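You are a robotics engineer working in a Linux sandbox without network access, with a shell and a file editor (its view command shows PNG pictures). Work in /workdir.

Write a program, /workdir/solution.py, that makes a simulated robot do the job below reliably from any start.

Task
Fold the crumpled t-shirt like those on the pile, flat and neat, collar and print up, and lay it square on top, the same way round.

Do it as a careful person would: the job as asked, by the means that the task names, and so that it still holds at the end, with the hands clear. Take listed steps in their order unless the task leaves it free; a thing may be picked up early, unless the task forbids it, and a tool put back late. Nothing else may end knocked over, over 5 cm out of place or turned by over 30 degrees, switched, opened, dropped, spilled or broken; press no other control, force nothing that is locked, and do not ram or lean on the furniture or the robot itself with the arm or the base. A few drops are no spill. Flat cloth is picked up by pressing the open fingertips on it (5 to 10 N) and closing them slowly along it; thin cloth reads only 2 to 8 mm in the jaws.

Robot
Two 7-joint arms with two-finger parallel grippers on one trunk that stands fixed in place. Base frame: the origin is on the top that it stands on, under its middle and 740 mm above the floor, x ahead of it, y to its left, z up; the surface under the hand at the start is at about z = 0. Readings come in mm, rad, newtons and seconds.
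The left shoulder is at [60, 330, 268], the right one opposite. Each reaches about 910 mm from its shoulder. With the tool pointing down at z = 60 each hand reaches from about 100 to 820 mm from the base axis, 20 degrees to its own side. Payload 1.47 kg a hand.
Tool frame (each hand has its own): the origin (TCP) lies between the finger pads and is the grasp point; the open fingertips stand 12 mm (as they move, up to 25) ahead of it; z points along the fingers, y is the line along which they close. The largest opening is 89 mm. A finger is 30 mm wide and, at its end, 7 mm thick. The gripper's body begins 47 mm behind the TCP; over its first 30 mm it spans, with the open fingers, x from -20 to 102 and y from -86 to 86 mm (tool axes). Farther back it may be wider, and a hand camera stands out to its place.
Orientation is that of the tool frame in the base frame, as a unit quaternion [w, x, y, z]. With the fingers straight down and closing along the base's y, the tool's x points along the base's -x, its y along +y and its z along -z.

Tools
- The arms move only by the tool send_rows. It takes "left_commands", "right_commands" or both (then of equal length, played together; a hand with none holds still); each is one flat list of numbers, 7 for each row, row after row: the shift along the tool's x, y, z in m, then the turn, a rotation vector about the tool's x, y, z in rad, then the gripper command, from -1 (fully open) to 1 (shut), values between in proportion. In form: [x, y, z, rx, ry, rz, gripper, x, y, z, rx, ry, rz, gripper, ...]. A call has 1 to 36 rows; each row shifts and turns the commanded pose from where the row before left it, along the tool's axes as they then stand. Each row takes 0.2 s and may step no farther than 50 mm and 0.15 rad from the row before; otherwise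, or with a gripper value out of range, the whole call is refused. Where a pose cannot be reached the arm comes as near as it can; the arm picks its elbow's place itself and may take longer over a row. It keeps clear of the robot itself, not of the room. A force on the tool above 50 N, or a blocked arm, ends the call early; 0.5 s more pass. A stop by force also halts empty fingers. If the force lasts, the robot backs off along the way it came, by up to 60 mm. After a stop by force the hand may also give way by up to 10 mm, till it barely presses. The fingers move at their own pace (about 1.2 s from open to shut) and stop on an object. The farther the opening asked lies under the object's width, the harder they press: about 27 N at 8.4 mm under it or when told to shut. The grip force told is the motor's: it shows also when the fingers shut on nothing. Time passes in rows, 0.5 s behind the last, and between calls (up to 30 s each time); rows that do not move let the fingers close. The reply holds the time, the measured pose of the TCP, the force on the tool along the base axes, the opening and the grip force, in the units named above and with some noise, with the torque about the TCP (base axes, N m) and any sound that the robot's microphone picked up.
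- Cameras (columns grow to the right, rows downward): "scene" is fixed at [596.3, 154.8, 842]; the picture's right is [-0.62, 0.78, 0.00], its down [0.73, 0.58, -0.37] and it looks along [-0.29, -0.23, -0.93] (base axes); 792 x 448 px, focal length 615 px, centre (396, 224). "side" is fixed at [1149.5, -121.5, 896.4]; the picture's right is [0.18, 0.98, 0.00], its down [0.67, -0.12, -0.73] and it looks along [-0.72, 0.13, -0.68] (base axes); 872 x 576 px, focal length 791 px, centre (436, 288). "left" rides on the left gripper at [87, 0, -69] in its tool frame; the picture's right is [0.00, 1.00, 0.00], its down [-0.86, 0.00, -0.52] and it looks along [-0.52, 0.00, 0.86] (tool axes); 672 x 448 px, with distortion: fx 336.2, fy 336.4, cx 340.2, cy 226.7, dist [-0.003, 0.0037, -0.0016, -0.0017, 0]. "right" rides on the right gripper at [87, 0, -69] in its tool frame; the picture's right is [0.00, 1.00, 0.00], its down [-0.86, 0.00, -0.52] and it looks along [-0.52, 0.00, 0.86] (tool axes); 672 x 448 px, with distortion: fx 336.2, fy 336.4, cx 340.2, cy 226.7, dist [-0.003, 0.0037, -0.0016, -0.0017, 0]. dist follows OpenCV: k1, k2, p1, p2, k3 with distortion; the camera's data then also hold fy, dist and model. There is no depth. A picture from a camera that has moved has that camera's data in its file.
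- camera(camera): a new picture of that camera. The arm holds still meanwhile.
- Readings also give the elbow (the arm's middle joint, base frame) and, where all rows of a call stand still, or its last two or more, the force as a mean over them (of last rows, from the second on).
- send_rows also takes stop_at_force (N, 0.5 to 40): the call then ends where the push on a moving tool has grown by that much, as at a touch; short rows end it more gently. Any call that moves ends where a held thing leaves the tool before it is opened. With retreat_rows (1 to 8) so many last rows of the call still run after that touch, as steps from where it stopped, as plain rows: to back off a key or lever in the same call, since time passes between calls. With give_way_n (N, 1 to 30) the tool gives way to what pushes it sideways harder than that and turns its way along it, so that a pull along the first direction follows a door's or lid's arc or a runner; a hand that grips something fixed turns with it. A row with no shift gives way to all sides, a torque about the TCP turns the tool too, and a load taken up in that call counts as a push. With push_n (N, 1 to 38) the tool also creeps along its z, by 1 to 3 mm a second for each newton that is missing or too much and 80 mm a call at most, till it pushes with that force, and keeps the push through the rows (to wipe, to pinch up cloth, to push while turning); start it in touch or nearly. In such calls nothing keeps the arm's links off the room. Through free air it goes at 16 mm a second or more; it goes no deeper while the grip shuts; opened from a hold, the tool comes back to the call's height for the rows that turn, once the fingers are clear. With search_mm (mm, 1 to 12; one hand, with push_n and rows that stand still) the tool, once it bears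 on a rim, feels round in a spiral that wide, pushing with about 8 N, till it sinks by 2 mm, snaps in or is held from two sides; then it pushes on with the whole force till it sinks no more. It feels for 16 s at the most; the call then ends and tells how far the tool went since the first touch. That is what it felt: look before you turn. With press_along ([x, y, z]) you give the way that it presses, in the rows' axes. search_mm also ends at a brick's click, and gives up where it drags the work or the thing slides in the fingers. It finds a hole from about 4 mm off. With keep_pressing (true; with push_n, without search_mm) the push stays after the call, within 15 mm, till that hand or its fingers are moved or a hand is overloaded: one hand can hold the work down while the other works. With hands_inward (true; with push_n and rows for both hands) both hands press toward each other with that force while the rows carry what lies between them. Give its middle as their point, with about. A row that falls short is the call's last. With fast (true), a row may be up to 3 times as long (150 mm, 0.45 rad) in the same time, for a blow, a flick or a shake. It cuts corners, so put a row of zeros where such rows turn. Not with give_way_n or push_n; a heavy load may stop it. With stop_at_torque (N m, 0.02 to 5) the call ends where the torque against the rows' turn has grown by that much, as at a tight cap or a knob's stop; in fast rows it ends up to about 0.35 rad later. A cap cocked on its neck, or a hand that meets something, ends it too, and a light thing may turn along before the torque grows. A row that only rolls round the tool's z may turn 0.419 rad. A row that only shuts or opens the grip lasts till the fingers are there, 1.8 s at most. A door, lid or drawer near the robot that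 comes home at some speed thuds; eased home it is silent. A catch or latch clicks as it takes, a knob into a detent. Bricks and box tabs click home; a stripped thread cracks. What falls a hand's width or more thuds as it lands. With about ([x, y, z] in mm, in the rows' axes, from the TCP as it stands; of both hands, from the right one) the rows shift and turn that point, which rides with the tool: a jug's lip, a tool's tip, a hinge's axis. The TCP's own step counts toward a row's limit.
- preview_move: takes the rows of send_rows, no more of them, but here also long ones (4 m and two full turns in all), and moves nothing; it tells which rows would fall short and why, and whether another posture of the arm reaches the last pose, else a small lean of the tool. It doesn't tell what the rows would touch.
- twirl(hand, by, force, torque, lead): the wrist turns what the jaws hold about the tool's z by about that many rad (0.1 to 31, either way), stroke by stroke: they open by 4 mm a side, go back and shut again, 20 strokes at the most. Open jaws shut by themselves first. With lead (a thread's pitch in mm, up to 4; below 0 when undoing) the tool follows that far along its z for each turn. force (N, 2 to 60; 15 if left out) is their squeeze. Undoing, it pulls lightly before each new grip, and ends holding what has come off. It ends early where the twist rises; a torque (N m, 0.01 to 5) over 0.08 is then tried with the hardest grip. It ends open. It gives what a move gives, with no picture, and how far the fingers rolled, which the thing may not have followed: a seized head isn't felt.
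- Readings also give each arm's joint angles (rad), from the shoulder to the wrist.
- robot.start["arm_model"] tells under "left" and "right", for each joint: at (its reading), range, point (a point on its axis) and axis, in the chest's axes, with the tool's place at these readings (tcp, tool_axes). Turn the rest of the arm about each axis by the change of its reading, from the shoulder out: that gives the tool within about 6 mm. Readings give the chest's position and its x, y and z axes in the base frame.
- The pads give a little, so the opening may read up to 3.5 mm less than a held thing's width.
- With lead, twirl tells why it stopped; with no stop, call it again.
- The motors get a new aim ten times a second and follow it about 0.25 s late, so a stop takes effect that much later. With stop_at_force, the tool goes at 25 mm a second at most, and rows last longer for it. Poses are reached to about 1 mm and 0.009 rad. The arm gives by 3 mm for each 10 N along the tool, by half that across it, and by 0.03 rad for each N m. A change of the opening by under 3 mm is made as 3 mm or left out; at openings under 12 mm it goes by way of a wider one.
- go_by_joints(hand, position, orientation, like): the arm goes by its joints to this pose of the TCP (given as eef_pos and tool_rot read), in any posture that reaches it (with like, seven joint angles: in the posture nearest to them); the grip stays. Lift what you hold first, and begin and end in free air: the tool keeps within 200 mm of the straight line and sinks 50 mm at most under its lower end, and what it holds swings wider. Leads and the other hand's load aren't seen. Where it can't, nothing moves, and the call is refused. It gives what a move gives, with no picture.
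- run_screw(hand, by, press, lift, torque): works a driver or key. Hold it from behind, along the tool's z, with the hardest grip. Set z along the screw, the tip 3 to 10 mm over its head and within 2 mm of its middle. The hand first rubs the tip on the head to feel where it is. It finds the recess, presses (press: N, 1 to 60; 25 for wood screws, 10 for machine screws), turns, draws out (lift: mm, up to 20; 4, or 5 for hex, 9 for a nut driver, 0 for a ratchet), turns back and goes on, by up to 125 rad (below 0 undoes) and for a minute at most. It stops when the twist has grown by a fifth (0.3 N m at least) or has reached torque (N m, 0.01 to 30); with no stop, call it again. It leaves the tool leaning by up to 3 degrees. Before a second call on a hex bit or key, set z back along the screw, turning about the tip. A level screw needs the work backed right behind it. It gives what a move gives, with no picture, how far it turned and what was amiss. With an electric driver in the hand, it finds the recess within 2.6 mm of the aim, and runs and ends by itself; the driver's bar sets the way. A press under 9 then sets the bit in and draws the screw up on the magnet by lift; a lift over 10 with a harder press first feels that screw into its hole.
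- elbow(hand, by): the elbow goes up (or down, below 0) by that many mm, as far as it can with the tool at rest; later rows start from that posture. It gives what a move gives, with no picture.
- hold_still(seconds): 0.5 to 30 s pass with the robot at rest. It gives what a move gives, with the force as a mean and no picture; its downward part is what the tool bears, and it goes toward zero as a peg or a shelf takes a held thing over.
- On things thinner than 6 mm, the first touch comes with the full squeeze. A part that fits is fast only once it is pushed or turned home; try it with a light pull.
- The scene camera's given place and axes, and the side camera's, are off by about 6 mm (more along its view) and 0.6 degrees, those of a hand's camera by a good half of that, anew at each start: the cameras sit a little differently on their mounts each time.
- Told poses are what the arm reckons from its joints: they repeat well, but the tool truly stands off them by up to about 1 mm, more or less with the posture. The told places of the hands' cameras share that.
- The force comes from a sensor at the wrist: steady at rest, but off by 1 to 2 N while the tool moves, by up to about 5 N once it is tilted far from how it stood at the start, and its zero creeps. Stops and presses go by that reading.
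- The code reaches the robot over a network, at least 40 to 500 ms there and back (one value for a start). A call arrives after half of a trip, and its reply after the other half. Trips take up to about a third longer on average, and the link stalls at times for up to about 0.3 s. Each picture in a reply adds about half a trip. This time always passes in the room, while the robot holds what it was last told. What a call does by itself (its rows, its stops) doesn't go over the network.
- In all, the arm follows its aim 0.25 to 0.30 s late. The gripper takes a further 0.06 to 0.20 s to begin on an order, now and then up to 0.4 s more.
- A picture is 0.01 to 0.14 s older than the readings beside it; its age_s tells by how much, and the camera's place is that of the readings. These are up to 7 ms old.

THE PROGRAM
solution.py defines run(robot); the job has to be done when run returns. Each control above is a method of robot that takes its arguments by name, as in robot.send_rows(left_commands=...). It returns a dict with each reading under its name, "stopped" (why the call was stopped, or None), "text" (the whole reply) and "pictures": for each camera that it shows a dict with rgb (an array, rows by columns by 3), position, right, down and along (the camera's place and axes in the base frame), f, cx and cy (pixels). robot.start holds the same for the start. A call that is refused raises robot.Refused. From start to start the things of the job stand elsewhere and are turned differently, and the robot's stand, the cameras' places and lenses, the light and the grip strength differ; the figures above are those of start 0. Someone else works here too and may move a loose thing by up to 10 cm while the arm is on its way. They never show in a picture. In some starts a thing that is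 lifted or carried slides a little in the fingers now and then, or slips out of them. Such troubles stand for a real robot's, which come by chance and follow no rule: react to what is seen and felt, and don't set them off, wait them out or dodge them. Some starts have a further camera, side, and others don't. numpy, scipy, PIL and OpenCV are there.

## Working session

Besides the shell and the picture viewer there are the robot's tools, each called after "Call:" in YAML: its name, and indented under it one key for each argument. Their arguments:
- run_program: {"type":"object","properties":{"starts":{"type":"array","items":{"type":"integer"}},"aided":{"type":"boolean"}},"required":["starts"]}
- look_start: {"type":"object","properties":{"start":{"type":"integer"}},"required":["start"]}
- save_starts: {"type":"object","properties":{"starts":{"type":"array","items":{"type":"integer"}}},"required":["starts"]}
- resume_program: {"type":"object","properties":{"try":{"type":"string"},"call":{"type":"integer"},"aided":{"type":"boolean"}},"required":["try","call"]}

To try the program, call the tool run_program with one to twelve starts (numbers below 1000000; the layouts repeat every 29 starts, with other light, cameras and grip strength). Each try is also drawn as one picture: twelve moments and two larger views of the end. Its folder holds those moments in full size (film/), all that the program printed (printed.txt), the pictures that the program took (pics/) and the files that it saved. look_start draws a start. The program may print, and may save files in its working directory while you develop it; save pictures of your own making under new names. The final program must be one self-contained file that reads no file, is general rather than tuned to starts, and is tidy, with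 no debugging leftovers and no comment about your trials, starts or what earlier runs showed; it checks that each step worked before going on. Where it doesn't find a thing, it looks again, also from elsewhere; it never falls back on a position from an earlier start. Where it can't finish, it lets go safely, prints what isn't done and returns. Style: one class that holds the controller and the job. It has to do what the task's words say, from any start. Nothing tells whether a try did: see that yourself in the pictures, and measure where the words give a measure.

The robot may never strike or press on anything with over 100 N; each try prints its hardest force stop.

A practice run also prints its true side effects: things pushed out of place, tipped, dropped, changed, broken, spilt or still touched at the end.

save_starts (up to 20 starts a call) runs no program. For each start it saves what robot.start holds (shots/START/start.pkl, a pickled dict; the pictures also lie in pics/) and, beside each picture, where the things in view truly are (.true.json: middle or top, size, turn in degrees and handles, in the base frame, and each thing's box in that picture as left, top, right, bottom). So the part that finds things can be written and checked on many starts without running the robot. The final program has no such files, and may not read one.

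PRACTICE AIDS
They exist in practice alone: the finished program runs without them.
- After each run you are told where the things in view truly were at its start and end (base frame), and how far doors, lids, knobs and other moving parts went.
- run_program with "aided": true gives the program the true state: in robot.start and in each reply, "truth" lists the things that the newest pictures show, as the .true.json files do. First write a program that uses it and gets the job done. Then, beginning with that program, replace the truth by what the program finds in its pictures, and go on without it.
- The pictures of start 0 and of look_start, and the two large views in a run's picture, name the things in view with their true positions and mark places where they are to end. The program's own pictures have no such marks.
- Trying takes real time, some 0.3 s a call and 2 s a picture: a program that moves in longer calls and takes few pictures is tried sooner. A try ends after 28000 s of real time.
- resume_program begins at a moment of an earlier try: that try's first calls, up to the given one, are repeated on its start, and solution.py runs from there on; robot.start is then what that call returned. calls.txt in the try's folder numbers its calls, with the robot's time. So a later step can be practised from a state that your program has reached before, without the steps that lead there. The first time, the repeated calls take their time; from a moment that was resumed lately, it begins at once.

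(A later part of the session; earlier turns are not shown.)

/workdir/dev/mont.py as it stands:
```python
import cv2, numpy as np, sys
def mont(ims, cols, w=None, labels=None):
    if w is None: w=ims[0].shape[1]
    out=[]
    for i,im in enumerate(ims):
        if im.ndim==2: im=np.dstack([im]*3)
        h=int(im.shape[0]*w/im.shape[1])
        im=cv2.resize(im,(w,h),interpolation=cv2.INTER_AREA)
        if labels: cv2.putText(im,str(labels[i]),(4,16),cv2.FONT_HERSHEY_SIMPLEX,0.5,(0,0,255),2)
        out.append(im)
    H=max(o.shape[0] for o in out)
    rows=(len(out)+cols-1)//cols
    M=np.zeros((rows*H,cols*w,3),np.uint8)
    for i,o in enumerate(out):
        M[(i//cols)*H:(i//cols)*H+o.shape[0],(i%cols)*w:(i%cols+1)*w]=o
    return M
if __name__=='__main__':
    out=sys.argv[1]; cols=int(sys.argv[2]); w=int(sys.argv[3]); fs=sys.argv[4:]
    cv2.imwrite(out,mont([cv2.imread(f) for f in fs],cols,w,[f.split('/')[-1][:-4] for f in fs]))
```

```bash
cd /workdir/w; sed -n 330,680p main.py
```

```text
        goals = goals or places
        turn = 0.0
        if len(places) == 2:
            turn = np.diff([wrap(azimuth(p["left"] - p["right"]) - 90) for p in (places, goals)])[0]
        costs, states = {}, {}
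        for h in HANDS:
            costs[h], states[h] = np.zeros(1), self.state(h)[None]
            if h in places:
                floor = PILE_TOP * (self.on_pile(places[h]) > -25)
                cost, options = self.stances(h, places[h], floor, ridge[h] if isinstance(ridge, dict) else ridge, goals[h], turn)
                if len(places) == 2:
                    cost -= 15 * (unit(options[:, 3]) / unit(azimuth(places[h] - places[other(h)]))).real
                best = np.argsort(cost)[:24]
                costs[h], states[h] = cost[best], options[best]
        i, j = np.indices((len(costs["left"]), len(costs["right"]))).reshape(2, -1)
        gap = self.clearance(states["left"][i], states["right"][j])
        k = np.argmin(costs["left"][i] + costs["right"][j] + 0.3 * np.maximum(90 - gap, 0) + 5 * np.maximum(25 - gap, 0))
        todo = {h: states[h][index[k]] for h, index in zip(HANDS, (i, j)) if h in places}
        for attempt in range(3):
            wide = min(opening + 14 * attempt, OPEN)
            self.grip.update(dict.fromkeys(todo, wide))
            self.move({h: [state + stance(0j, thickness + self.depth(state[None], wide)[0] + rise, 0) for rise in (65, 10)]
                       for h, state in todo.items()})
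            closing = [wide] * 5 + list(np.linspace(wide, 12, 1 + int((wide - 12) / P["close"]))[1:]) + [0]
            if len(todo) == 2 and all(norm(state[4:]) < 12 for state in todo.values()):
                self.fingers(todo, closing, push_n=force + attempt)
            else:
                for h in todo:
                    self.fingers([h], closing, push_n=force + attempt, press_along=self.axes(h).inv().apply(-UP).tolist())
            todo = {h: state for h, state in todo.items() if not self.holds(h)}
            if not todo:
                return
        raise RuntimeError("a pinch stays empty")

    def release(self, hands, sweep=0j, opening=34.0):
        """Let go, brush the pinched ridge over by sweep, and rise."""
        self.fingers(hands, [opening])
        self.move({h: [self.state(h) + stance(sweep * t, z, 0) for t, z in ((1, 2), (1.2, 90))] for h in hands}, slack=80)

    def stretch(self, limit, pull):
        """Draw the hands apart until the cloth between them is taut."""
        middle, angle, _ = self.pair()
        self.carry([(middle, angle, limit, self.tip("left")[2], 0j)], step=25, stop_at_force=pull, slack=80)
        return self.pair()[2]

    # ------------------------------------------------------------------ seeing

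    @staticmethod
    def project(picture, points):
        """Columns, rows and depths of points in a picture."""
        d = points - np.asarray(picture["position"])
        depth = np.maximum(d @ np.asarray(picture["along"]), 1e-3)
        x, y = (np.clip(d @ np.asarray(picture[axis]) / depth, -3, 3) for axis in ("right", "down"))
        k1, k2, p1, p2, k3 = picture.get("dist", (0,) * 5)
        r2 = np.minimum(x * x + y * y, 4)
        s = 1 + k1 * r2 + k2 * r2 ** 2 + k3 * r2 ** 3
        x, y = x * s + 2 * p1 * x * y + p2 * (r2 + 2 * x * x), y * s + p1 * (r2 + 2 * y * y) + 2 * p2 * x * y
        return x * picture["f"] + picture["cx"], y * picture.get("fy", picture["f"]) + picture["cy"], depth

    def study(self, hand, picture):
        """Add layers to a hand's picture: which pixels are not hidden by the robot, and which are cloth."""
        rgb = cv2.GaussianBlur(picture["rgb"].astype(np.float32), (0, 0), 0.7)
        grey = rgb.mean(2)
        rgb /= self.white.setdefault(hand, np.median(rgb[grey >= 0.75 * np.percentile(grey, 98)], 0))
        red, blue = rgb[..., 0], rgb[..., 2]
        hidden = ((rgb.max(2) < 0.42) & (blue < 1.35 * red + 0.02)).astype(np.uint8)
        hidden[:int(0.58 * len(rgb))] = 0
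        hidden = cv2.dilate(cv2.morphologyEx(hidden, cv2.MORPH_OPEN, np.ones((5, 5))), np.ones((11, 11)))
        cloth = ndimage.binary_fill_holes(ndimage.binary_opening(blue > 1.45 * red + 0.02, np.ones((2, 2))))
        robot = np.zeros_like(hidden)
        for h in HANDS:
            centres, radii = self.body(h, self.state(h)[None], np.array([self.now[h + "_elbow"]], float))
            count = len(radii) - 8 * (h == hand)
            for u, v, depth, radius in zip(*self.project(picture, centres[0, :count]), radii):
                if depth > 1.2 * radius:
                    cv2.circle(robot, (int(u), int(v)), int(1.3 * radius * picture["f"] / depth), 1, -1)
        clear = (hidden == 0) & (cloth | (robot == 0))
        layers = dict(clear=clear, cloth=2.0 * cloth - 1, orange=(red - blue > 0.12) & cloth, pale=red)
        return dict(picture, **{name: layer.astype(np.float32) for name, layer in layers.items()})

    def view(self, hands=HANDS):
        self.views = [self.study(h, self.call("camera", camera=h)["pictures"][h]) for h in hands]

    def look(self, place, hands=HANDS, z=435.0):
        """Aim the cameras of free hands at a place and take pictures."""
        back = np.arange(100.0, 460.0, 30.0)
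        states = {h: np.tile(self.state(h), (len(back), 1)) for h in HANDS}
        for h in hands:
            aim = place + (150j if h == "left" else -150j) * (len(hands) - 1) - flat(self.shoulder[h])
            out = np.clip(abs(aim) - back, 260, 620)
            lean = 31 + np.degrees(np.arctan2(abs(aim) - 100 - out, z + 125))
            states[h] = self.reachable(h, self.upright(h, flat(self.shoulder[h]) + out * unit(azimuth(aim)), z, lean))
            self.grip[h] = OPEN
        k = np.argmax(np.minimum(self.clearance(states["left"], states["right"]), 70))
        self.move({h: [states[h][k]] for h in hands}, rest=1, slack=200)
        for h in hands:
            if self.wound(h) or norm(self.tip(h) - states[h][k, :3]) > 40:
                self.unwind(h)
                self.move({h: [states[h][k]]}, rest=1, slack=200)
        self.view(hands)

    def sample(self, view, layer, places, z):
        u, v, _ = self.project(view, solid(places, z))
        return ndimage.map_coordinates(view[layer], [v, u], order=1)

    def shade(self, layer, places, z):
        """A layer's value at these places, as a mean over the pictures that show them."""
        weights = [self.sample(view, "clear", places, z) for view in self.views]
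        total = sum(w * self.sample(view, layer, places, z) for w, view in zip(weights, self.views))
        return total / np.maximum(sum(weights), 0.5)

    def cloth(self, places, height=6.0, floor=0.0, pile=False):
        """1 where cloth of this height lies, -1 where none does, and 0 where the pictures don't tell.

        The pile has the shirt's colour, so unless pile is set, what is seen against it doesn't count."""
        total, weight = 0.0, 0.0
        for view in self.views:
            value = np.minimum(*(self.sample(view, "cloth", places, floor + z) for z in (0, height)))
            known = self.sample(view, "clear", places, floor + height / 2)
            if not pile:
                eye = view["position"]
                above = places + (flat(eye) - places) * PILE_TOP / eye[2]
                known *= (np.maximum(self.on_pile(places), self.on_pile(above)) < -12) | (value < 0)
                known *= local(self.brink, places).real < 0
            total, weight = total + value * known, weight + known
        return total / np.maximum(weight, 0.5)

    def edge(self, frame, start, way, guess, band=8.0, **options):
        """How far the cloth reaches from a local place along a local way; where that is hidden, about the guess."""
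        line = patch(0, guess + 170, -band, band, 2.0)
        total = np.cumsum(self.cloth(world(frame, start + way * line), **options).mean(1))
        before_gap = np.cumsum(np.maximum.accumulate(total) - total > 4) == 0
        level = line[before_gap & (total > total[before_gap].max() - 0.6), 0].real + 1
        return float(level.mean() if np.ptp(level) < 16 else np.clip(guess, level[0], level[-1]))

    def border(self, frame, start, way, guess, offsets, **options):
        """Fit a line to an edge: its distance from start, the turn that squares the frame with it, its roughness."""
        ends = [self.edge(frame, start + 1j * way * offset, way, guess, **options) for offset in offsets]
        slope, distance = np.polyfit(offsets, ends, 1)
        return distance, unit(-np.degrees(np.arctan(slope))), np.abs(ends - distance - slope * np.array(offsets)).max()

    def outline(self, near, radius, **options):
        """The places that the largest piece of cloth around here covers."""
        places = near + patch(-radius, radius, -radius, radius, 3.0)
        labels, count = ndimage.label(ndimage.binary_opening(self.cloth(places, **options) > 0.3, np.ones((3, 3))))
        if not count:
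            raise RuntimeError("the shirt is not in sight")
        return places[labels == 1 + np.argmax(np.bincount(labels.ravel())[1:])]

    @staticmethod
    def extreme(points, way):
        """The point that lies farthest along way."""
        reach = (points * abs(way) / way).real
        tips = points[reach > reach.max() - 7]
        return tips[np.argmin(abs(tips - tips.mean()))]

    def end(self, points, way):
        """Where to pinch the piece of cloth that reaches farthest along way, and the azimuth from its tip inward."""
        tip = self.extreme(points, way)
        inward = azimuth(points[abs(points - tip) < 45].mean() - tip)
        return tip + P["inset"] * unit(inward), inward

    def prints(self, near, radius, z):
        """The frames of the prints that are seen around a place, the nearest first."""
        places = near + patch(-radius - 110, radius + 110, -radius - 110, radius + 110, 2.5)
        orange = self.shade("orange", places, z)
        labels, count = ndimage.label(ndimage.binary_dilation(orange > 0.3, iterations=5))
        frames = []
        for label in range(1, count + 1):
            points, weights = places[labels == label], orange[labels == label]
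            centre = np.average(points, weights=weights)
            across = unit(azimuth(np.average((points - centre) ** 2, weights=weights)) / 2)
            ends = np.percentile(((points[weights > 0.3] - centre) / across).real, [1, 99])
            text = patch(18, 46, -60, 60, 4.0)
            sides = [self.shade("pale", centre + way * text, z).mean() for way in (1j * across, -1j * across)]
            if ends[1] - ends[0] > 125 and abs(sides[0] - sides[1]) > 0.08 and abs(centre - near) < radius:
                frames.append((centre + across * ends.mean(), 1j * across * np.sign(sides[0] - sides[1])))
        return sorted(frames, key=lambda frame: abs(frame[0] - near))

    def on_pile(self, places):
        """How far these places are inside the pile's outline."""
        inner = local(self.pile, places) - PILE_MIDDLE
        return np.minimum(PILE_LENGTH / 2 - abs(inner.real), PILE_WIDTH / 2 - abs(inner.imag))

    def find_pile(self, near, radius):
        """Find the print that has the outline of a folded shirt around it. Tells whether there was one."""
        inner = PILE_MIDDLE + patch(-150, 130, -115, 115, 10.0)
        outer = PILE_MIDDLE + np.r_[patch(-120, 120, -170, 170, 20.0)[:, [0, -1]].ravel(), patch(-210, -210, -120, 120, 20.0)[0]]
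        for frame in self.prints(near, radius, PILE_TOP):
            inside, outside = (self.cloth(world(frame, part), 0, PILE_TOP, True) for part in (inner, outer))
            if (inside < -0.5).mean() < 0.03 and (inside > 0.5).mean() > 0.5 and (outside < -0.5).mean() > 0.25:
                self.pile = frame
                return True
        return False

    def find_brink(self):
        """The table's far edge: the sharpest step from pale to dark beyond the pile's fold edge."""
        line = patch(100, 480, -900, 900, 4.0)[:, ::6]
        best = []
        for way in -self.pile[1] * unit(np.arange(-30, 31)):
            places = self.pile[0] + way * line
            pale, clear = self.shade("pale", places, 0), self.shade("clear", places, 0) > 0.9
            table = (self.cloth(places, pile=True) < 0) & clear
            step = np.clip(pale[:-4] - pale[4:], -0.2, 0.2) * table[:-4] * table[4:]
            score = ndimage.uniform_filter1d(step.sum(1), 3)
            best.append((score.max(), self.pile[0] + way * line[score.argmax() + 2, 0].real, way))
        score, *self.brink = max(best, key=lambda found: found[0])
        if score < 2:
            raise RuntimeError("the table's edge is not in sight")

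    # ------------------------------------------------------------------ choosing where to work

    def trespass(self, places):
        """How far these places are off the free part of the table."""
        posts = [(0j, 45)] + [(flat(self.shoulder[h]), 63) for h in HANDS]
        depth = local(self.brink, places).real
        back = min(local(self.brink, post).real for post, _ in posts) - 60
        aside = np.minimum(abs(np.imag(places)) - 440, 400 - np.real(places))
        return np.max([self.on_pile(places), depth, back - depth, aside] + [r - abs(places - post) for post, r in posts], 0)

    def crowding(self, places, weight):
        """How bad it is for cloth to lie at these places. Far over the table's edge it must never lie."""
        depth = self.trespass(places)
        return weight * (excess(depth + 35) + 0.02 * excess(depth + 130)) + 0.3 * excess(local(self.brink, places).real - 30)

    def effort(self, places, z):
        """How awkward it is for the hands to be at these places; a hand that has none waits in its berth."""
        cost, arms = 0.0, []
        for h in HANDS:
            base = flat(self.shoulder[h])
            place = np.asarray(places.get(h, self.berth(h)))
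            arms.append(base + (place - base)[..., None] * np.linspace(0.3, 1, 5))
            if h in places:
                reach = abs(place - base)
                nearest = np.interp(z, (100, 450, 620, 720), (225, 150, 150, 290))
                cost = cost + excess(reach - 690) + excess(nearest - reach) + excess(150 - abs(arms[-1]).min(-1))
                cost = cost + 0.2 * (z < 200) * excess(local(self.brink, place).real + 60) + excess(100 + 0.12 * z - place.real)
                cost = cost + excess(np.minimum(abs(place.imag) - 420, 430 - place.real)) * (z < 200)
        return cost + excess(210 - abs(arms[0][..., None] - arms[1][..., None, :]).min((-1, -2)))

    def plan(self, cloth, moments, then):
        """The cost and the frame of the best site for a drape.

        cloth: (local place, weight) of what is to lie on the free table. moments: (hands' local places, z) on the
        way. then: the hands' local places for the next pinch, as alternatives."""
        def cost(frame):
            def at(places):
                return {h: world(frame, place) for h, place in places.items()}
            room = sum(self.crowding(world(frame, place), weight) for place, weight in cloth)
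            way = sum(self.effort(at(places), z) for places, z in moments) / len(moments)
            return room + 2 * way + np.min([self.effort(at(places), 0) for places in then], 0) + 0.005 * abs(frame[0] - here)

        here = self.pair()[0]
        origins, ways = patch(60, 780, -420, 420, 30.0), unit(np.arange(0, 360, 10))
        for _ in range(2):
            origins, ways = (grid.ravel() for grid in np.meshgrid(origins, ways))
            costs = cost((origins, ways))
            frame = origins[costs.argmin()], ways[costs.argmin()]
            origins, ways = frame[0] + patch(-30, 30, -30, 30, 6.0), frame[1] * unit(np.arange(-10, 11, 2))
        return costs.min(), frame

    def nook(self, hand, wish, z, busy=None):
        """The state in which a hand is at ease over the table near the wish, and clear of where the other is busy."""
        places = wish + patch(-300, 300, -300, 300, 15.0).ravel()
        cost = 0.1 * abs(places - wish) + self.crowding(places, 0.1) + 0.3 * excess(local(self.brink, places).real + 90)
        if busy is None:
            cost += self.effort({hand: places}, z)
        else:
            cost += self.effort({hand: places, other(hand): busy}, z) + excess(340 - abs(places - busy))
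        return self.upright(hand, places[cost.argmin()], z)

    @staticmethod
    def moments(holds, way, path):
        """The hands' local places and heights along a path of (offset along way from the holds, z)."""
        return [({h: place + way * offset for h, place in holds.items()}, z) for offset, z in path]

    @staticmethod
    def drape_path(hang, drag, floor=0.0):
        """The path on which hanging cloth of this length comes to lie straight behind the hands."""
        return [(-hang - drag - 10, floor + hang + 35), (30 - 0.6 * (hang + drag), floor + 0.6 * hang), (-35, floor + 70)]

    # ------------------------------------------------------------------ draping

    def hoist(self, z, shift=0j):
        middle, angle, span = self.pair()
        self.carry([(middle + shift, angle, span, z, 0j)], slack=60)

    def landing(self, hand, place, floor, back):
        """The height and the lean with which a hand sets its hold down, pointing back along the cloth if it can."""
        leans = back * P["back"] * np.array([1, 0.5, 0])
        floor = max(floor, PILE_TOP * (self.on_pile(place) > -40))
        states = self.reachable(hand, stance(place, floor, self.state(hand)[3], leans))
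        depths = self.depth(states, 34)
        k = np.argmin(3 * self.strain(hand, states) + depths - abs(leans))
        return floor + P["low"] + depths[k], leans[k]

    def drape(self, frame, holds, way, path, span, floor=None, step=40.0, gaze=0.0):
        """Bring the hanging shirt over the start of the path and run along it.

        With a floor, the holds are set down on it. With gaze, the hands end tilted so far back along the cloth."""
        middle, line = (holds["left"] + holds["right"]) / 2, holds["left"] - holds["right"]
        angle = 90 + wrap(azimuth(frame[1] * line) - 90)
        ways = [(world(frame, middle + way * offset), angle, span, z, 0j) for offset, z in path]
        here, facing, _ = self.pair()
        self.carry([(here + (ways[0][0] - here) * 0.25, facing + (angle - facing) * 0.25, span, path[0][1], 0j), ways[0]], rest=2, slack=60)
        ways[-1] = (*ways[-1][:4], -frame[1] * way * gaze)
        if floor is not None:
            z, lean = map(np.array, zip(*(self.landing(h, world(frame, holds[h]), floor, -frame[1] * way) for h in HANDS)))
            ways[-1] = (*ways[-1][:2], (span + abs(line)) / 2, np.maximum(ways[-1][3], z + 20), lean)
            ways.append((world(frame, middle), angle, abs(line), z, lean))
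        self.carry(ways[1:], step=step, slack=60)

    # ------------------------------------------------------------------ the job

    def survey(self):
        """Find the pile and the table's edge."""
        for h in HANDS:
            self.unwind(h)
        self.view()
        for elsewhere in (None, 450 + 400j, 650 + 100j, 500 - 350j):
            if elsewhere is not None:
                self.look(elsewhere, z=520)
            if self.find_pile(450 + 0j, 750):
                self.find_brink()
                places = patch(300, 440, -100, 100, 10.0)
                self.middle = places.flat[np.argmin(self.trespass(places) + 0.3 * abs(places - 400))]
                return
        raise RuntimeError("the pile is not in sight")

    def take_lobe(self):
        """Pinch the lobe that sticks out farthest from the lying shirt, and tell with which hand."""
        places = patch(0, 900, -700, 700, 4.0)
        for elsewhere in (None, 420, 420 - 250j, 420 + 250j):
            if elsewhere is not None:
                self.look(elsewhere)
            inside = ndimage.distance_transform_edt(self.cloth(places, 40) > 0.3)
            if inside.max() > 8:
                break
        else:
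            raise RuntimeError("the shirt is not in sight")
        middle = places.flat[inside.argmax()]
        self.look(middle)
        hand, place, ridge = self.lobe(self.outline(middle, 360, height=12))
        self.move({other(hand): [self.waiting(other(hand))]}, slack=80)
        self.pinch({hand: place}, ridge, thickness=20)
        return hand

    def lobe(self, points):
        """The hand, the place and the ridge for the point that is farthest from the cloth's broad parts."""
        cells = np.round([(points.real - points.real.min()) / 3, (points.imag - points.imag.min()) / 3]).astype(int) + 1
        mask = np.zeros(cells.max(1) + 2, bool)
```

```bash
cd /workdir/w; sed -n 680,1000p main.py; cat dev.py var.py build.sh mk.sh
```

```text
        mask = np.zeros(cells.max(1) + 2, bool)
        mask[tuple(cells)] = True
        inside = 3 * ndimage.distance_transform_edt(ndimage.binary_fill_holes(mask))
        out, nearest = ndimage.distance_transform_edt(inside < min(45, inside.max()), return_indices=True)
        efforts = np.array([self.effort({h: points}, 0) + 15 * (h == "left") for h in HANDS])
        k = np.argmax(3 * out[tuple(cells)] - 0.5 * efforts.min(0) - 0.3 * excess(self.trespass(points) + 15))
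        way = flat(cells[:, k] - nearest[:, cells[0, k], cells[1, k]])
        return (HANDS[efforts[:, k].argmin()], *self.end(points[abs(points - points[k]) < 75], way or 1))

    def take_end(self, free, near, way):
        """Pinch the end that trails along way, with the hand that holds the shirt out of the way."""
        holder = other(free)
        for _ in range(2):
            self.look(near, [free], 370)
            near, ridge = self.end(self.outline(near, 300), way)
            if abs(near - flat(self.tip(holder))) > 270:
                break
            self.move({holder: [self.nook(holder, near - 340 * way, 140, near)]}, slack=80)
        self.pinch({free: near}, ridge)

    def take_lowest(self, holder):
        """Let the shirt hang from one hand, trail its lowest tip on the table and take that with the other."""
        free = other(holder)
        path = self.moments({holder: 0j}, 1, [(-30, 800), (180, 590), (400, 350)])
        cloth = [(place + side, weight) for place, weight in ((-30, 1), (70, 1), (180, 0.3), (330, 0.05)) for side in (80j, -80j)]
        _, frame = self.plan(cloth, path, [{holder: 400, free: 20}])
        here = self.state(holder)
        way = [self.upright(holder, world(frame, places[holder]), z) for places, z in path]
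        self.move({free: [self.waiting(free)],
                   holder: [stance(flat(here), max(here[2], z), here[3]) for z in (60, 380)] + way[:1]}, rest=3, slack=60)
        self.move({holder: way[1:]}, slack=60)
        self.take_end(free, world(frame, 60), -frame[1])

    def spread(self):
        """Raise both holds, draw them apart and tell how far they go."""
        half = 0.5j * np.clip(norm(self.tip("left") - self.tip("right")) - 20, 250, 560)
        self.move({h: [self.state(h) * [1, 1, 0, 1, 0, 0] + stance(0j, max(self.tip(h)[2], 180), 0),
                       self.upright(h, self.middle + side, 560)] for h, side in zip(HANDS, (half, -half))}, slack=60)
        return self.stretch(730, 3.0)

    def take_sleeve(self, free):
        """Drape the sleeve that hangs below a diagonal hold, and take it with the hand that had the hem's corner."""
        span = self.spread()
        hang = 435 if span > 590 else 540
        path = [(-70, hang + 70), (170, hang - 170)]
        sites = []
        for side in (0.5j, -0.5j):
            holds = {"left": side * span, "right": -side * span}
            tip = 0.4 * holds[free]
            cloth = [(tip + 20 + 50j, 1), (tip + 20 - 50j, 1), (tip - 80, 1), (-tip, 0.05), (-210 + tip, 0.1), (-210 - tip, 0.1)]
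            sites.append((*self.plan(cloth, self.moments(holds, -1, path), [{free: tip, other(free): -200 - 1.5 * tip}]), holds, tip))
        _, frame, holds, tip = min(sites, key=lambda site: site[0])
        self.drape(frame, holds, -1, path, span - 12)
        tip = world(frame, tip)
        self.move({h: [self.nook(h, world(frame, 0.6 * place - 220), 120, None if h == free else tip)]
                   for h, place in holds.items()}, slack=80)
        self.release([free], opening=60)
        self.take_end(free, tip, frame[1])

    def hem_corners(self, frame, reach=420.0):
        """The tips of the cloth to either side of a frame that points outward from the hem, as local places."""
        points = local(frame, self.outline(frame[0], reach))
        return [self.extreme(points, 1 + side) for side in (1j, -1j)]

    def flat_hem(self, frame):
        """The frame on the hem that lies straight about here, pointing outward, and its corners in it."""
        left, right = self.hem_corners(frame)
        turn, half = unit(azimuth(left - right) - 90), abs(left - right) / 2
        hem = world(frame, (left + right) / 2), frame[1] * turn
        distance, _, rough = self.border(hem, -70, 1, 70, np.linspace(-150, 150, 7))
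        if not SIDE - 35 < half < SIDE + 25 or abs(azimuth(turn)) > 25 or abs(distance - 70) > 30 or rough > 22:
            raise RuntimeError("the hem doesn't lie flat")
        return hem, (1j * half, -1j * half)

    def take_corners(self, hem, corners, order):
        """Pinch the side seams just inside the corners of the hem; order tells which hand takes which."""
        places = {}
        for h, corner, side in zip(order, corners, (1j, -1j)):
            start = corner - P["hem_in"] - 60 * side
            places[h] = world(hem, start + side * (min(self.edge(hem, start, side, 60), 85) - P["hem_side"]))
        self.pinch(places, azimuth(hem[1]) + 90)

    def take_hem(self, holder):
        """Drape the hem of the shirt that hangs from its sleeves, and if it lies flat, take both its corners."""
        span, free = self.spread(), other(holder)
        path = [(-60, 575), (180, 335)]
        cloth = [(place, weight) for side in (1j, -1j) for place, weight in (
            (10 + SIDE * side, 1), (-30 + SIDE * side, 1), (-90 + SIDE * side, 0.2), (0, 0.5), (-230 + 150 * side, 0.03), (-300, 0.02))]
        sites = []
        for side in (1j, -1j):
            holds = {"left": side * span / 2, "right": -side * span / 2}
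            then = [{"left": side * 210 - 30, "right": -side * 210 - 30}]
            sites.append((*self.plan(cloth, self.moments(holds, -1, path), then), holds))
        _, frame, holds = min(sites, key=lambda site: site[0])
        self.drape(frame, holds, -1, path, span - 12)
        for hand, lookers in ((free, [free]), (holder, HANDS)):
            self.move({hand: [self.nook(hand, world(frame, 0.5 * holds[hand] - 240), 120)]}, slack=80)
            self.release([hand], opening=60)
            self.look(world(frame, -40), lookers)
            hem, corners = self.flat_hem(frame)
        self.take_corners(hem, corners, HANDS if holds["left"].imag > 0 else HANDS[::-1])

    def open_out(self):
        """Go from tip to tip until the hands hold the two corners of the hem.

        Below a sleeve hangs the far corner of the hem, below these two the other sleeve, and below both sleeves the hem."""
        holder = next((h for h in HANDS if self.holds(h)), None) or self.take_lobe()
        self.take_lowest(holder)
        self.take_sleeve(other(holder))
        self.take_hem(other(holder))

    def change_hands(self):
        """Set the corners of the hem down one behind the other, and take each with the other hand."""
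        path = [(-250, 690), (-230, 270), (-30, 70)]
        cloth = [(line + side, weight) for line, weight in ((30, 1), (-60, 0.3)) for side in (190j, -190j)] + [(-250, 0.03)]
        sites = []
        for side in (180j, -180j):
            holds = {"left": side, "right": -side}
            sites.append((*self.plan(cloth, self.moments(holds, 1, path + [(0, 20)]), [{"left": -side, "right": side}]), holds))
        _, frame, holds = min(sites, key=lambda site: site[0])
        self.drape(frame, holds, 1, path, 360, floor=0)
        self.release(HANDS, 25 * frame[1])
        self.look(frame[0])
        corners = self.hem_corners(frame, 300)
        if max(abs(corner - 20 - side) for corner, side in zip(corners, (195j, -195j))) > 80:
            raise RuntimeError("the corners of the hem don't lie where they were set down")
        self.take_corners(frame, corners, HANDS[::-1] if holds["left"].imag > 0 else HANDS)

    def share(self, frame, ends):
        """Give two local places to the hands, whichever way is easier."""
        return min((dict(zip(HANDS, order)) for order in (ends, ends[::-1])),
                   key=lambda holds: self.effort({h: world(frame, place) for h, place in holds.items()}, 0))

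    def lay_out(self):
        """Lay the shirt out from its hem with the print up; the hem's end is let down in pleats."""
        hang, end = COLLAR - HEM - 25, FOLD - 50 - P["run"]
        path = [(end - COLLAR + 5, hang + 35), (end + 25, hang - 200), (end + 125, hang - 295), (end + 230, hang - 400)]
        holds = {"left": end + 215j, "right": end - 215j}
        cloth = [(place, weight) for side in (1j, -1j) for place, weight in (
            (SHOULDER + 150 * side, 0.02), (50 + 270 * side, 0.02), (20 + 90 * side, 0.3), (FOLD + 80 * side, 0.5),
            (FOLD + SIDE * side, 1), (end + SIDE * side, 0.3))]
        _, frame = self.plan(cloth, self.moments(holds, -1, path + [(0, 30)]), [{"left": FOLD + 210j, "right": FOLD - 210j}])
        for changed in (False, True):
            span = self.spread()
            if not 360 < span < 510:
                raise RuntimeError("the hands don't hold the hem")
            self.drape(frame, holds, -1, path[:-1], span - 10, gaze=48)
            self.view()
            prints = [found for found in self.prints(frame[0], 190, 6) if abs(found[0] - self.pile[0]) > 60]
            if prints or changed:
                break
            self.change_hands()
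        if not prints or abs(azimuth(prints[0][1] / frame[1])) > 25:
            raise RuntimeError("the shirt doesn't come to lie with its print up")
        self.carry([(world(frame, end - offset), self.pair()[1], span - 15, z, 0j) for offset, z in (path[-1], (0, 32))], slack=60)
        self.release(HANDS, opening=50)
        self.shirt = frame

    def find_shirt(self, z):
        """Look for the print where the shirt was laid, and from elsewhere if it isn't there."""
        for aside in (0, -120):
            self.look(world(self.shirt, 20) + aside)
            self.find_pile(self.pile[0], 130)
            frames = [frame for frame in self.prints(self.shirt[0], 160, z) if abs(frame[0] - self.pile[0]) > 150]
            if frames:
                return frames[0]
        raise RuntimeError("the print is not in sight")

    @staticmethod
    def crease_ends(side):
        return [FOLD + 18 + CREASE * side, SHOULDER - P["tuck_in"] + CREASE * side]

    def halve(self):
        """Pinch both side seams at the fold, and drape the shirt with the hem half under the chest."""
        frame = self.find_shirt(6)
        frame = frame[0], unit(azimuth(frame[1] + self.shirt[1]))
        widths = [min(self.edge(frame, P["halve_a"] - 40 * k, side, SIDE, band=12) + 10 * k for k in (0, 1)) for side in (1j, -1j)]
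        if not 400 < sum(widths) < 520:
            raise RuntimeError("the shirt doesn't lie flat")
        ends = self.share(frame, [P["halve_a"] + side * (width - 18) for side, width in zip((1j, -1j), widths)])
        lip = P["halve_w"] / 2
        holds = {h: FOLD + lip + 220j * np.sign(place.imag) for h, place in ends.items()}
        path = self.drape_path(COLLAR - FOLD - lip, 30)
        cloth = [(place, weight) for side in (1j, -1j) for place, weight in (
            (SHOULDER + CREASE * side, 0.3), (40 + CREASE * side, 0.3), (FOLD + CREASE * side, 1), (FOLD + SIDE * side, 0.2),
            (50 + 300 * side, 0.02), (COLLAR, 0.1), (40, 0.5), (FOLD, 0.5))]
        creases = [dict(zip(HANDS, self.crease_ends(side)[::order])) for side in (1j, -1j) for order in (1, -1)]
        _, site = self.plan(cloth, self.moments(holds, -1, path + [(0, 20)]), creases)
        self.pinch({h: world(frame, place) for h, place in ends.items()}, azimuth(frame[1]) + 90,
                   {h: world(site, place) for h, place in holds.items()}, opening=P["halve_w"])
        self.hoist(200)
        self.drape(site, holds, -1, path, self.stretch(510, P["halve_pull"]) - 5, floor=0)
        self.release(HANDS, -25 * site[1])
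        self.shirt = site

    def squared(self, frame, reach, height):
        """The print's frame squared with the fold edge, and where that edge lies in it."""
        distance, turn, _ = self.border(frame, 0j, -1, -FOLD, np.linspace(-reach, reach, 9), height=height)
        if abs(azimuth(turn)) > 12 or abs(distance + FOLD) > 35:
            raise RuntimeError("the fold doesn't lie square under the print")
        return (frame[0], frame[1] * turn), -distance

    @staticmethod
    def shoulder_holds(tops, sides):
        """Where the hands take the folded shirt, whose shoulders and sides lie so far from the print at each hand."""
        return {h: top - P["stack_end"] + way * (side - P["stack_in"]) for h, top, side, way in zip(HANDS, tops, sides, (-1j, 1j))}

    def tuck(self):
        """Hang the halved shirt from one crease, lay the far side down first and the rest back over it."""
        frame, fold = self.squared(self.find_shirt(10), 170, 10)
        lip = P["tuck_w"] / 2 - 3
        hang, turn_z = SLEEVE + CREASE - lip, P["turn_z"]
        far = lip - 2 * CREASE + 8
        path = [(far + hang - turn_z + 25, hang + 35), (far + 60, turn_z + 95), (far - 25, turn_z + 20), (far, turn_z),
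                (far + 45, turn_z - 35), (-35, 70)]
        cloth = [(end + side * 150, 1) for end in (FOLD, 40, COLLAR) for side in (1j, 0, -1j)]
        then = [self.shoulder_holds([SHOULDER + 15] * 2, [PILE_WIDTH / 2] * 2)]
        sites = []
        for side in (1j, -1j):
            shoulder = self.edge(frame, CREASE * side, 1, SHOULDER, height=10)
            ends = [fold + 18 + CREASE * side, min(shoulder, SHOULDER + 10, 2 * fold - HEM + 5) - P["tuck_in"] + CREASE * side]
            for order in (1, -1):
                places = dict(zip(HANDS, world(frame, np.array(ends[::order]))))
                holds = {h: end - side * (lip + 4) for h, end in zip(HANDS, ends[::order])}
                cost, site = self.plan(cloth, self.moments(holds, side, path + [(0, 20)]), then)
                cost += 2 * self.effort(places, 0) + sum(excess(self.trespass(place) + 40) for place in places.values())
                sites.append((cost, site, side, places, holds))
        _, site, side, places, holds = min(sites, key=lambda option: option[0])
        self.pinch(places, azimuth(frame[1]), {h: world(site, place) for h, place in holds.items()},
                   opening=P["tuck_w"], force=P["tuck_f"], thickness=12)
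        self.hoist(200, -frame[1] * side * 70)
        span = self.stretch(abs(places["left"] - places["right"]) * 1.1, P["tuck_pull"]) - 4
        self.drape(site, holds, side, path, span, floor=8, step=30)
        self.release(HANDS, 25 * site[1] * side)
        self.shirt = site

    def stack(self):
        """Carry the folded shirt by its shoulders, and drape it on the pile with its fold edge first."""
        frame, fold = self.squared(self.find_shirt(18), 90, 16)
        borders = [self.border(frame, 0j, way, CREASE, np.linspace(-100, 150, 11) * -way.imag, height=16) for way in (-1j, 1j)]
        sides = [border[0] for border in borders]
        collar = max(self.edge(frame, 72 * way, 1, COLLAR, band=4, height=10) for way in (1j, -1j))
        tops = [min(self.edge(frame, way * (side - P["stack_in"]), 1, SHOULDER + 15, height=16), max(2 * fold - HEM + 15, SHOULDER))
                for way, side in zip((-1j, 1j), sides)]
        self.size = (fold, collar, sides, tops)
        self.look(world(self.pile, PILE_MIDDLE), ["left"])
        if not self.find_pile(self.pile[0], 160):
            self.survey()
        site = world(self.pile, PILE_MIDDLE - complex(fold + collar, sides[1] - sides[0]) / 2), self.pile[1]
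        holds = self.shoulder_holds([min(tops)] * 2, sides)
        hang = holds["left"].real - fold
        path = self.drape_path(hang, P["stack_drag"], PILE_TOP)
        offsets, z = path[0][0] + np.arange(0, 90, 3.0), path[0][1] + 25
        strains = [self.strain(h, self.reachable(h, stance(world(site, place + offsets), z, 0))) for h, place in holds.items()]
        start = offsets[np.argmin(np.maximum(np.max(strains, 0), 30))]
        path[:1] = [(start, z), (start + 8, z - 45)]
        site = world(site, np.clip(start + hang + 10, 0, 14)), site[1]
        self.pinch({h: world(frame, place) for h, place in holds.items()}, azimuth(frame[1]) + 90,
                   {h: world(site, place) for h, place in holds.items()}, opening=P["stack_w"], force=P["stack_f"], thickness=22)
        self.hoist(220, -110 * frame[1])
        self.drape(site, holds, 1, path, abs(holds["left"] - holds["right"]) * P["stack_pull"], floor=PILE_TOP + 8, step=30)
        self.release(HANDS, P["stack_sweep"] * site[1])
        self.shirt = site

    def inspect(self):
        self.look(world(self.pile, PILE_MIDDLE))

    def recover(self):
        """Get both arms free and into a good posture; one hand may keep its hold."""
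        held = [h for h in HANDS if self.holds(h)][:1]
        free = [h for h in HANDS if h not in held]
        steps = [lambda: self.fingers(free, [60]),
                 lambda: self.move({h: [self.state(h) + stance(side, max(200 - self.tip(h)[2], 0), 0)] for h, side in zip(HANDS, (50j, -50j))}),
                 lambda: self.move({h: [self.waiting(h)] for h in free}),
                 lambda: [self.unwind(h) for h in HANDS if self.wound(h)],
                 lambda: held or self.look(self.middle)]
        for step in steps:
            try:
                step()
            except RuntimeError as trouble:
                print("While getting clear:", trouble)

    def work(self):
        self.survey()
        while self.now["clock"] < PATIENCE:
            try:
                for step in (self.open_out, self.lay_out, self.halve, self.tuck, self.stack, self.inspect):
                    step()
                return
            except RuntimeError as trouble:
                print("Starting over:", trouble)
                self.recover()


def run(robot):
    ShirtFolder(robot).work()


# ======================= development wrapper =======================
import time, traceback, functools, os
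MOCK = "MOCK" in os.environ


def R(x):
    if isinstance(x, dict): return {k[0] if k in HANDS else k: R(v) for k, v in x.items()}
    if isinstance(x, (list, tuple)): return [R(v) for v in x]
    if isinstance(x, np.ndarray): return R(x.tolist())
    if isinstance(x, complex): return f"{azimuth(x):.1f}deg" if abs(abs(x) - 1) < 1e-6 else (round(x.real), round(x.imag))
    if isinstance(x, float): return round(float(x), 1)
    return x


class Dev(ShirtFolder):
    def __init__(self, robot):
        super().__init__(robot)
        self.file, self.t0, self.calls, self.stage, self.top = open("log.txt", "a"), time.time(), 0, "", None
        self.has_side = "side" in robot.start["pictures"] or getattr(robot, "has_side", False)

    def log(self, *a):
        print(f"[{self.calls}] t={self.now['clock']:.0f} w={time.time()-self.t0:.0f}", *a, file=self.file, flush=True)

    def call(self, name, **kw):
        if self.now["clock"] > P.get("limit", 1e9): raise TimeoutError("dev limit")
        try:
            reply = super().call(name, **kw)
        finally:
            self.calls += 1
        if name != "camera":
            self.log("    ", name[:4], (reply["stopped"] or "")[:70], *[f"|{h[0]} {np.round(self.state(h)).astype(int).tolist()} w={self.width(h)} F={reply[h+'_ft_force']} q={np.round(reply[h+'_joint angles'],1).tolist()}" for h in HANDS])
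            for line in reply.get("text", "").split("\n"):
                if any(k in line for k in ("reach", "sound", "short", "slip")): self.log("    !", line[:300])
        for t in reply.get("truth", []):
            if "work" in t["name"] and name == "camera":
                self.log("   truth", np.round(t["own_corners"]).astype(int).tolist(), np.round(t["neck"]).astype(int).tolist(), {k: v for k, v in t.items() if k not in ("own_corners", "neck", "name", "box")})
        return reply

    def snap(self, tag):
        if self.has_side and not MOCK and P.get("snaps", True):
            try: self.call("camera", camera="side"); self.log("SIDE", self.stage, tag)
            except RuntimeError: self.has_side = False

    def view(self, hands=HANDS):
        super().view(hands)
        G = patch(-50, 1000, -650, 750, 2.0)[::-1, ::-1]
        top, best = np.zeros(G.shape + (3,), np.float32), np.full(G.shape, 1e9)
        z = {"stack": 16, "inspect": 55}.get(self.stage, 6)
        for h, v in zip(hands, self.views):
            u, w, _ = self.project(v, solid(G, z)); u, w = u.astype("f"), w.astype("f")
            rgb = cv2.remap(v["rgb"].astype("f") / self.white[h], u, w, cv2.INTER_LINEAR)
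            d = abs(G - flat(v["position"])) + 1e4 * (cv2.remap(v["clear"], u, w, cv2.INTER_NEAREST) < 0.5) + 1e5 * (rgb.max(2) == 0)
            rgb[d > 1e4] *= 0.6
            top[d < best], best = rgb[d < best], np.minimum(d, best)
        self.top = np.clip(np.maximum(top[..., ::-1], 0) ** 0.8 * 235, 0, 255).astype(np.uint8).copy()
        self.name = f"v{self.calls:03d}_{self.stage}.jpg"
        if self.pile: self.line(world(self.pile, PILE_MIDDLE + np.array([180 + 140j, 180 - 140j, -180 - 140j, -180 + 140j, 180 + 140j])), (0, 200, 0))
        if self.brink: self.line(world(self.brink, np.array([-1500j, 1500j])), (0, 200, 200))
        self.mark([])

    @staticmethod
    def px(p): return int(round((750 - p.imag) / 2)), int(round((1000 - p.real) / 2))

    def line(self, pts, colour):
        for a, b in zip(pts[:-1], pts[1:]): cv2.line(self.top, self.px(a), self.px(b), colour, 1)

    def mark(self, points, colour=(0, 0, 255)):
        if self.top is not None:
            for p in points: cv2.circle(self.top, self.px(p), 2, colour, -1)
            cv2.imwrite(self.name, self.top, [cv2.IMWRITE_JPEG_QUALITY, 92])

    def pinch(self, places, *a, **k):
        self.log("PINCH", R(places), R(a), R(k)); self.mark(places.values())
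        super().pinch(places, *a, **k)
        if MOCK: self.log("   HELD", {h: np.round(self.robot.cloth.uv[p[0]]).astype(int).tolist() for h, p in self.robot.cloth.pins.items()})

    def move(self, paths, *a, **k):
        t = self.tracks(paths, 47.0); gap = self.gap(*np.broadcast_arrays(*(t.get(h, self.state(h)[None]) for h in HANDS))).min()
        if gap < 20: self.log("GAP", round(gap))
        super().move(paths, *a, **k)

    def squared(self, frame, *a):
        try: result = super().squared(frame, *a)
        except RuntimeError as e:
            self.log("IGNORED", e); result = frame, FOLD
        self.log("   SQUARED", R(result))
        return result

    def carry(self, ways, **k):
        super().carry(ways, **k)
        if k.get("rest"): self.snap("hang")

    def release(self, hands, *a, **k):
        if self.stage in ("tuck", "stack"): self.snap("laid")
        super().release(hands, *a, **k)


def traced(name):
    def method(self, *a, **k):
        result = getattr(super(Dev, self), name)(*a, **k)
        self.log("  ", name.upper(), R(result))
        return result
    setattr(Dev, name, method)


def staged(name):
    def method(self, *a, **k):
        outer, self.stage = self.stage, name; self.log("=====", name)
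        if MOCK: self.robot.single = name not in ("tuck", "stack")
        try:
            result = getattr(ShirtFolder, name)(self, *a, **k)
        except RuntimeError as e:
            self.log("FAILED", e); self.snap("failed")
            raise
        if name == "change_hands": self.stage = outer
        if name == "stack": self.log("SIZE", R(self.size))
        if name == "inspect": self.snap("end")
        return result
    setattr(Dev, name, method)


for _n in ("prints", "border", "end", "stretch", "find_pile", "hem_corners", "lobe", "nook"): traced(_n)
for _n in ("survey", "take_lobe", "take_lowest", "take_sleeve", "take_hem", "change_hands", "lay_out", "halve", "tuck", "stack", "inspect", "recover"): staged(_n)
_plan = ShirtFolder.plan
def _logged_plan(self, *a):
    r = _plan(self, *a); self.log("   PLAN", R(r))
    import pickle
    self.__dict__.setdefault("plans", []).append((self.stage, self.pile, self.brink, *a, r)); pickle.dump(self.plans, open("plans.pkl", "wb"))
    return r
Dev.plan = _logged_plan


def run(robot):
    x = Dev(robot)
    key = round(robot.start["pictures"]["scene"]["position"][0]) if "scene" in robot.start["pictures"] else 0
    P.update(VARIANTS.get(key, {}))
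    x.log("variant", key, P)
    print("variant", VARIANTS.get(key, {}))
    try:
        MAIN(x)
    except Exception:
        x.log(traceback.format_exc()); print(traceback.format_exc())
    print("clock", x.now["clock"], "stage", x.stage, R(getattr(x, "size", None)))

KEY = {0: 596, 1: 342, 2: 458, 3: 722, 4: 419, 5: 586, 6: 533, 7: 372, 8: 610, 9: 188, 10: 456, 11: 441, 12: 319, 13: 218, 14: 593, 16: 520, 17: 663, 18: 165, 19: 469,
       20: 470, 21: 573, 22: 616, 23: 557, 24: 414, 25: 647, 26: 623, 27: 608, 28: 532, 29: 558, 42: 549, 46: 556, 52: 590, 58: 655, 81: 572}
VARIANTS = {}
def vary(starts, **k):
    for n in starts: VARIANTS.setdefault(KEY[n], {}).update(k)
P["limit"] = 320
PATIENCE = 130
MAIN = lambda x: x.work()

vary([3, 6, 1], stack_w=50, stack_end=22)
vary([4, 8, 17], stack_in=35, stack_drag=5, stack_sweep=0)
vary([12, 14], stack_w=76, stack_in=55, stack_end=32)
#!/bin/bash
cd /workdir/w; python3 - <<'P'
m=open('main.py').read(); m=m[:m.rindex('def run(robot)')]
open('../solution.py','w').write(m+open('dev.py').read()+open('var.py').read())
P
#!/bin/bash
cd /workdir/w; ./build.sh
echo "$@" | tr ' ' '\n' | OMP_NUM_THREADS=1 OPENBLAS_NUM_THREADS=1 xargs -P 2 -I{} sh -c 'python3 mock.py ../solution.py {} 2>&1 | grep -v "^variant" | tr "\n" " " | cut -c1-700; echo'
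```

View /workdir/start0/pics/000_side.png

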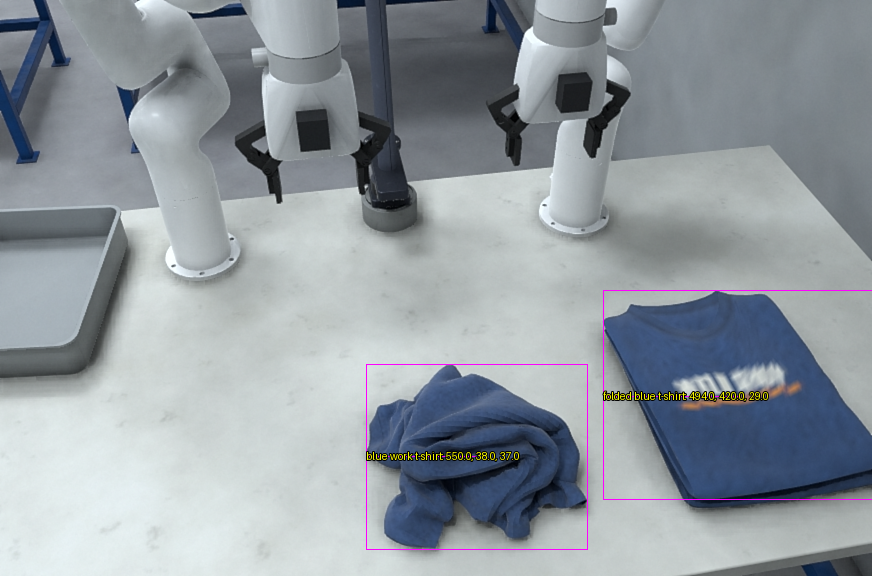

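```bash
cd /workdir; ls; ls tries 2>/dev/null | head -100; cat dev/show.py; cat /tmp/h.py /tmp/l.py; grep -n "def stack" -A48 w/main_v2.py; grep -n "def fold_ends" -A6 w/main_v2.py
```

```text
dev
pics
runs
shots
solution.py
start0
w
import sys,re,glob,cv2,os
sys.path.insert(0,'/workdir/dev')
from mont import mont
# show.py out cols width kind(v|s|b) filter runs...
out,cols,w,kind,flt=sys.argv[1],int(sys.argv[2]),int(sys.argv[3]),sys.argv[4],sys.argv[5]
ims=[];labs=[]
for run in sys.argv[6:]:
    d=f'/workdir/runs/{run}'; items=[]
    tags=[(int(l[1:l.index(']')]),l.split('SIDE ')[1].strip()) for l in open(d+'/log.txt') if ' SIDE ' in l]
    fs=sorted(glob.glob(d+'/pics/*_side.png'))[-len(tags):] if tags else []
    if kind in 'sb': items+=[(k,t,f) for (k,t),f in zip(tags,fs)]
    if kind in 'vb': items+=[(int(os.path.basename(f)[1:4]),'v '+os.path.basename(f)[5:-4],f) for f in glob.glob(d+'/v*.jpg')]
    for k,t,f in sorted(items):
        if re.search(flt,t):
            im=cv2.imread(f); ims.append(cv2.resize(im,(700,int(700*im.shape[0]/im.shape[1])))); labs.append(f"{run.split('start')[1]}:{k} {t}")
cv2.imwrite(out,mont(ims,cols,w,labs))
import glob,re,json,sys,numpy as np
N=['H0','H1','S2','S3','N']
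for f in sorted(glob.glob(f'runs/{sys.argv[1]}_*/log.txt'),key=lambda f:int(f.split('start')[1].split('/')[0])):
    if len(sys.argv)>2 and f.split('start')[1].split('/')[0] not in sys.argv[2:]: continue
    L=open(f).read().split('\n'); print(f); tips={}; w={}; T=None; stage=''
    for i,l in enumerate(L):
        m=re.findall(r'\|(\w) \[(-?\d+), (-?\d+), (-?\d+).*?\] w=([\d.]+)',l)
        for h,x,y,z,ww in m: tips[h]=np.array([int(x),int(y),int(z)]); w[h]=float(ww)
        if ' truth ' in l:
            c=json.loads(l[l.index('[['):l.index(']]')+2]); n=json.loads(l[l.index(']]')+3:l.index('{')]); T=np.array(c+[n])
        def near(p,flat=False):
            d=np.linalg.norm((T-p)[:,:2 if flat else 3],axis=1); k=np.argsort(d); return f'{N[k[0]]}:{d[k[0]]:.0f}/{N[k[1]]}:{d[k[1]]:.0f}'
        head=l.split(' w=')[0]
        if '=====' in l: stage=l.split()[-1]
        if 'PINCH' in l and stage not in ('halve','tuck','stack'):
            print('  ',head,'pinch',*[f"{h} {x},{y} {near(np.array([int(x),int(y),0]))}" for h,x,y in re.findall(r"'(\w)': \((-?\d+), (-?\d+)\)",l.split('}')[0])])
        if 'SIDE' in l and 'hang' in l and stage not in ('halve','tuck','stack'): print('  ',head,'  HANG',*[f'{h} {near(tips[h])} w={w[h]}' for h in 'lr'],'span %.0f'%np.linalg.norm(tips['l']-tips['r']),'z',*T[:,2])
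        if 'FAILED' in l and 'FAILED' not in ''.join(L[i-3:i]) or '====' in l and 'lay_out' not in l and 'survey' not in l: print('  ',l[:110])
        if 'PRINTS' in l and stage in ('lay_out','change_hands'): print('  ',head,l[l.index('PRINTS'):][:100])
import re,sys
L=open(f'/workdir/runs/{sys.argv[1]}/log.txt').read().split('\n'); a,b=int(sys.argv[2]),int(sys.argv[3]); q=len(sys.argv)>4
for l in L:
    m=re.match(r'\[(\d+)\] t=(\d+) w=(\d+) (.*)',l)
    if not m or not a<=int(m[1])<=b: continue
    s=m[4].strip()
    if s.startswith('variant'): continue
    if s.startswith('truth'): s=s[:s.index('{')]
    if not q: s=re.sub(r' q=\[.*?\]','',s); s=re.sub(r' F=\[.*?\]','',s)
    print(m[1],'t',m[2],s[:330 if q else 190].replace(', ',','))
868:    def stack(self):
869-        """Carry the folded shirt by its fold edge and drape it on the pile."""
870-        frame, fold = self.squared(self.find_shirt(18), 90, 16)
871-        left, right = (self.border(frame, 0j, side, CREASE, np.linspace(-80, 120, 6) * -side.imag, height=16)[0] for side in (1j, -1j))
872-        collar = max(self.edge(frame, 72 * side, 1, COLLAR, band=4, height=10) for side in (1j, -1j))
873-        self.size = (fold, collar, left, right)
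874-        self.look(world(self.pile, PILE_MIDDLE), ["left"])
875-        if not self.find_pile(self.pile[0], 160):
876-            self.survey()
877-        site = world(self.pile, PILE_MIDDLE - complex(fold + collar, left - right) / 2), self.pile[1]
878-        holds = self.fold_ends(fold, right, left)
879-        goals = {h: world(site, place) for h, place in holds.items()}
880-        ridge = dict.fromkeys(HANDS, azimuth(frame[1]) + (90 if P["stack_ridge"] == "along" else 0))
881-        if P["stack_ridge"] == "natural":
882-            ridge = {h: self.bearing(h, goals[h]) + azimuth(frame[1] / site[1]) for h in HANDS}
883-        self.pinch({h: world(frame, place) for h, place in holds.items()}, ridge, goals,
884-                   opening=P["stack_w"], force=P["stack_f"], thickness=22)
885-        self.hoist(200, frame[1] * 100)
886-        path = self.drape_path(collar - fold - P["stack_end"], P["stack_drag"], PILE_TOP)
887-        self.drape(site, holds, -1, path, abs(holds["left"] - holds["right"]) * P["stack_pull"], floor=PILE_TOP + 8, step=30)
888-        self.release(HANDS, -site[1])
889-        self.shirt = site
890-
891-    def inspect(self):
892-        self.look(world(self.pile, PILE_MIDDLE))
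893-
894-    def let_go(self):
895-        """Lower what is held onto the table and open the hands."""
896-        hands = [h for h in HANDS if self.holds(h)]
897-        self.grip.update({h: OPEN for h in HANDS if h not in hands})
898-
899-    def work(self):
900-        self.survey()
901-        while self.now["clock"] < PATIENCE:
902-            try:
903-                for step in (self.lay_out, self.halve, self.tuck, self.stack, self.inspect):
904-                    step()
905-                return
906-            except RuntimeError as trouble:
907-                print("Starting over:", trouble)
908-                self.recover()
909-
910-    def recover(self):
911-        held = [h for h in HANDS if self.holds(h)][:1]
912-        free = [h for h in HANDS if h not in held]
913-        self.grip.update(dict.fromkeys(free, OPEN))
914-        self.fingers(free, [OPEN])
915-        self.move({h: [self.state(h) + stance(0j, max(200 - self.tip(h)[2], 0), 0)] for h in HANDS}, slack=200)
916-        for h in HANDS:
834:    def fold_ends(fold, right, left):
835-        """Where the hands take the folded shirt, whose sides lie so far to the right and the left of the print."""
836-        end = fold + P["stack_end"]
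837-        return {"left": end - 1j * (right - P["stack_in"]), "right": end + 1j * (left - P["stack_in"])}
838-
839-    def tuck(self):
840-        """Hang the halved shirt from one crease, lay the far side down first and the rest back over it."""
```

```bash
cd /workdir; ls runs | sed 's/_start.*//' | sort | uniq -c; ls -d runs/015* runs/016* runs/014*; python3 dev/show.py /tmp/a.png 4 480 b 'stack|inspect|tuck' $(ls -d runs/015* | xargs -n1 basename)
```

```text
      1 003
      1 004
      4 005
      7 006
      1 007
      1 008
     12 010
     12 011
     12 012
      1 013
      1 014
     12 015
      5 016
     12 017
runs/014_start10
runs/015_start0
runs/015_start10
runs/015_start13
runs/015_start14
runs/015_start17
runs/015_start19
runs/015_start2
runs/015_start21
runs/015_start23
runs/015_start5
runs/015_start6
runs/015_start8
runs/016_start0
runs/016_start13
runs/016_start17
runs/016_start23
runs/016_start25
```

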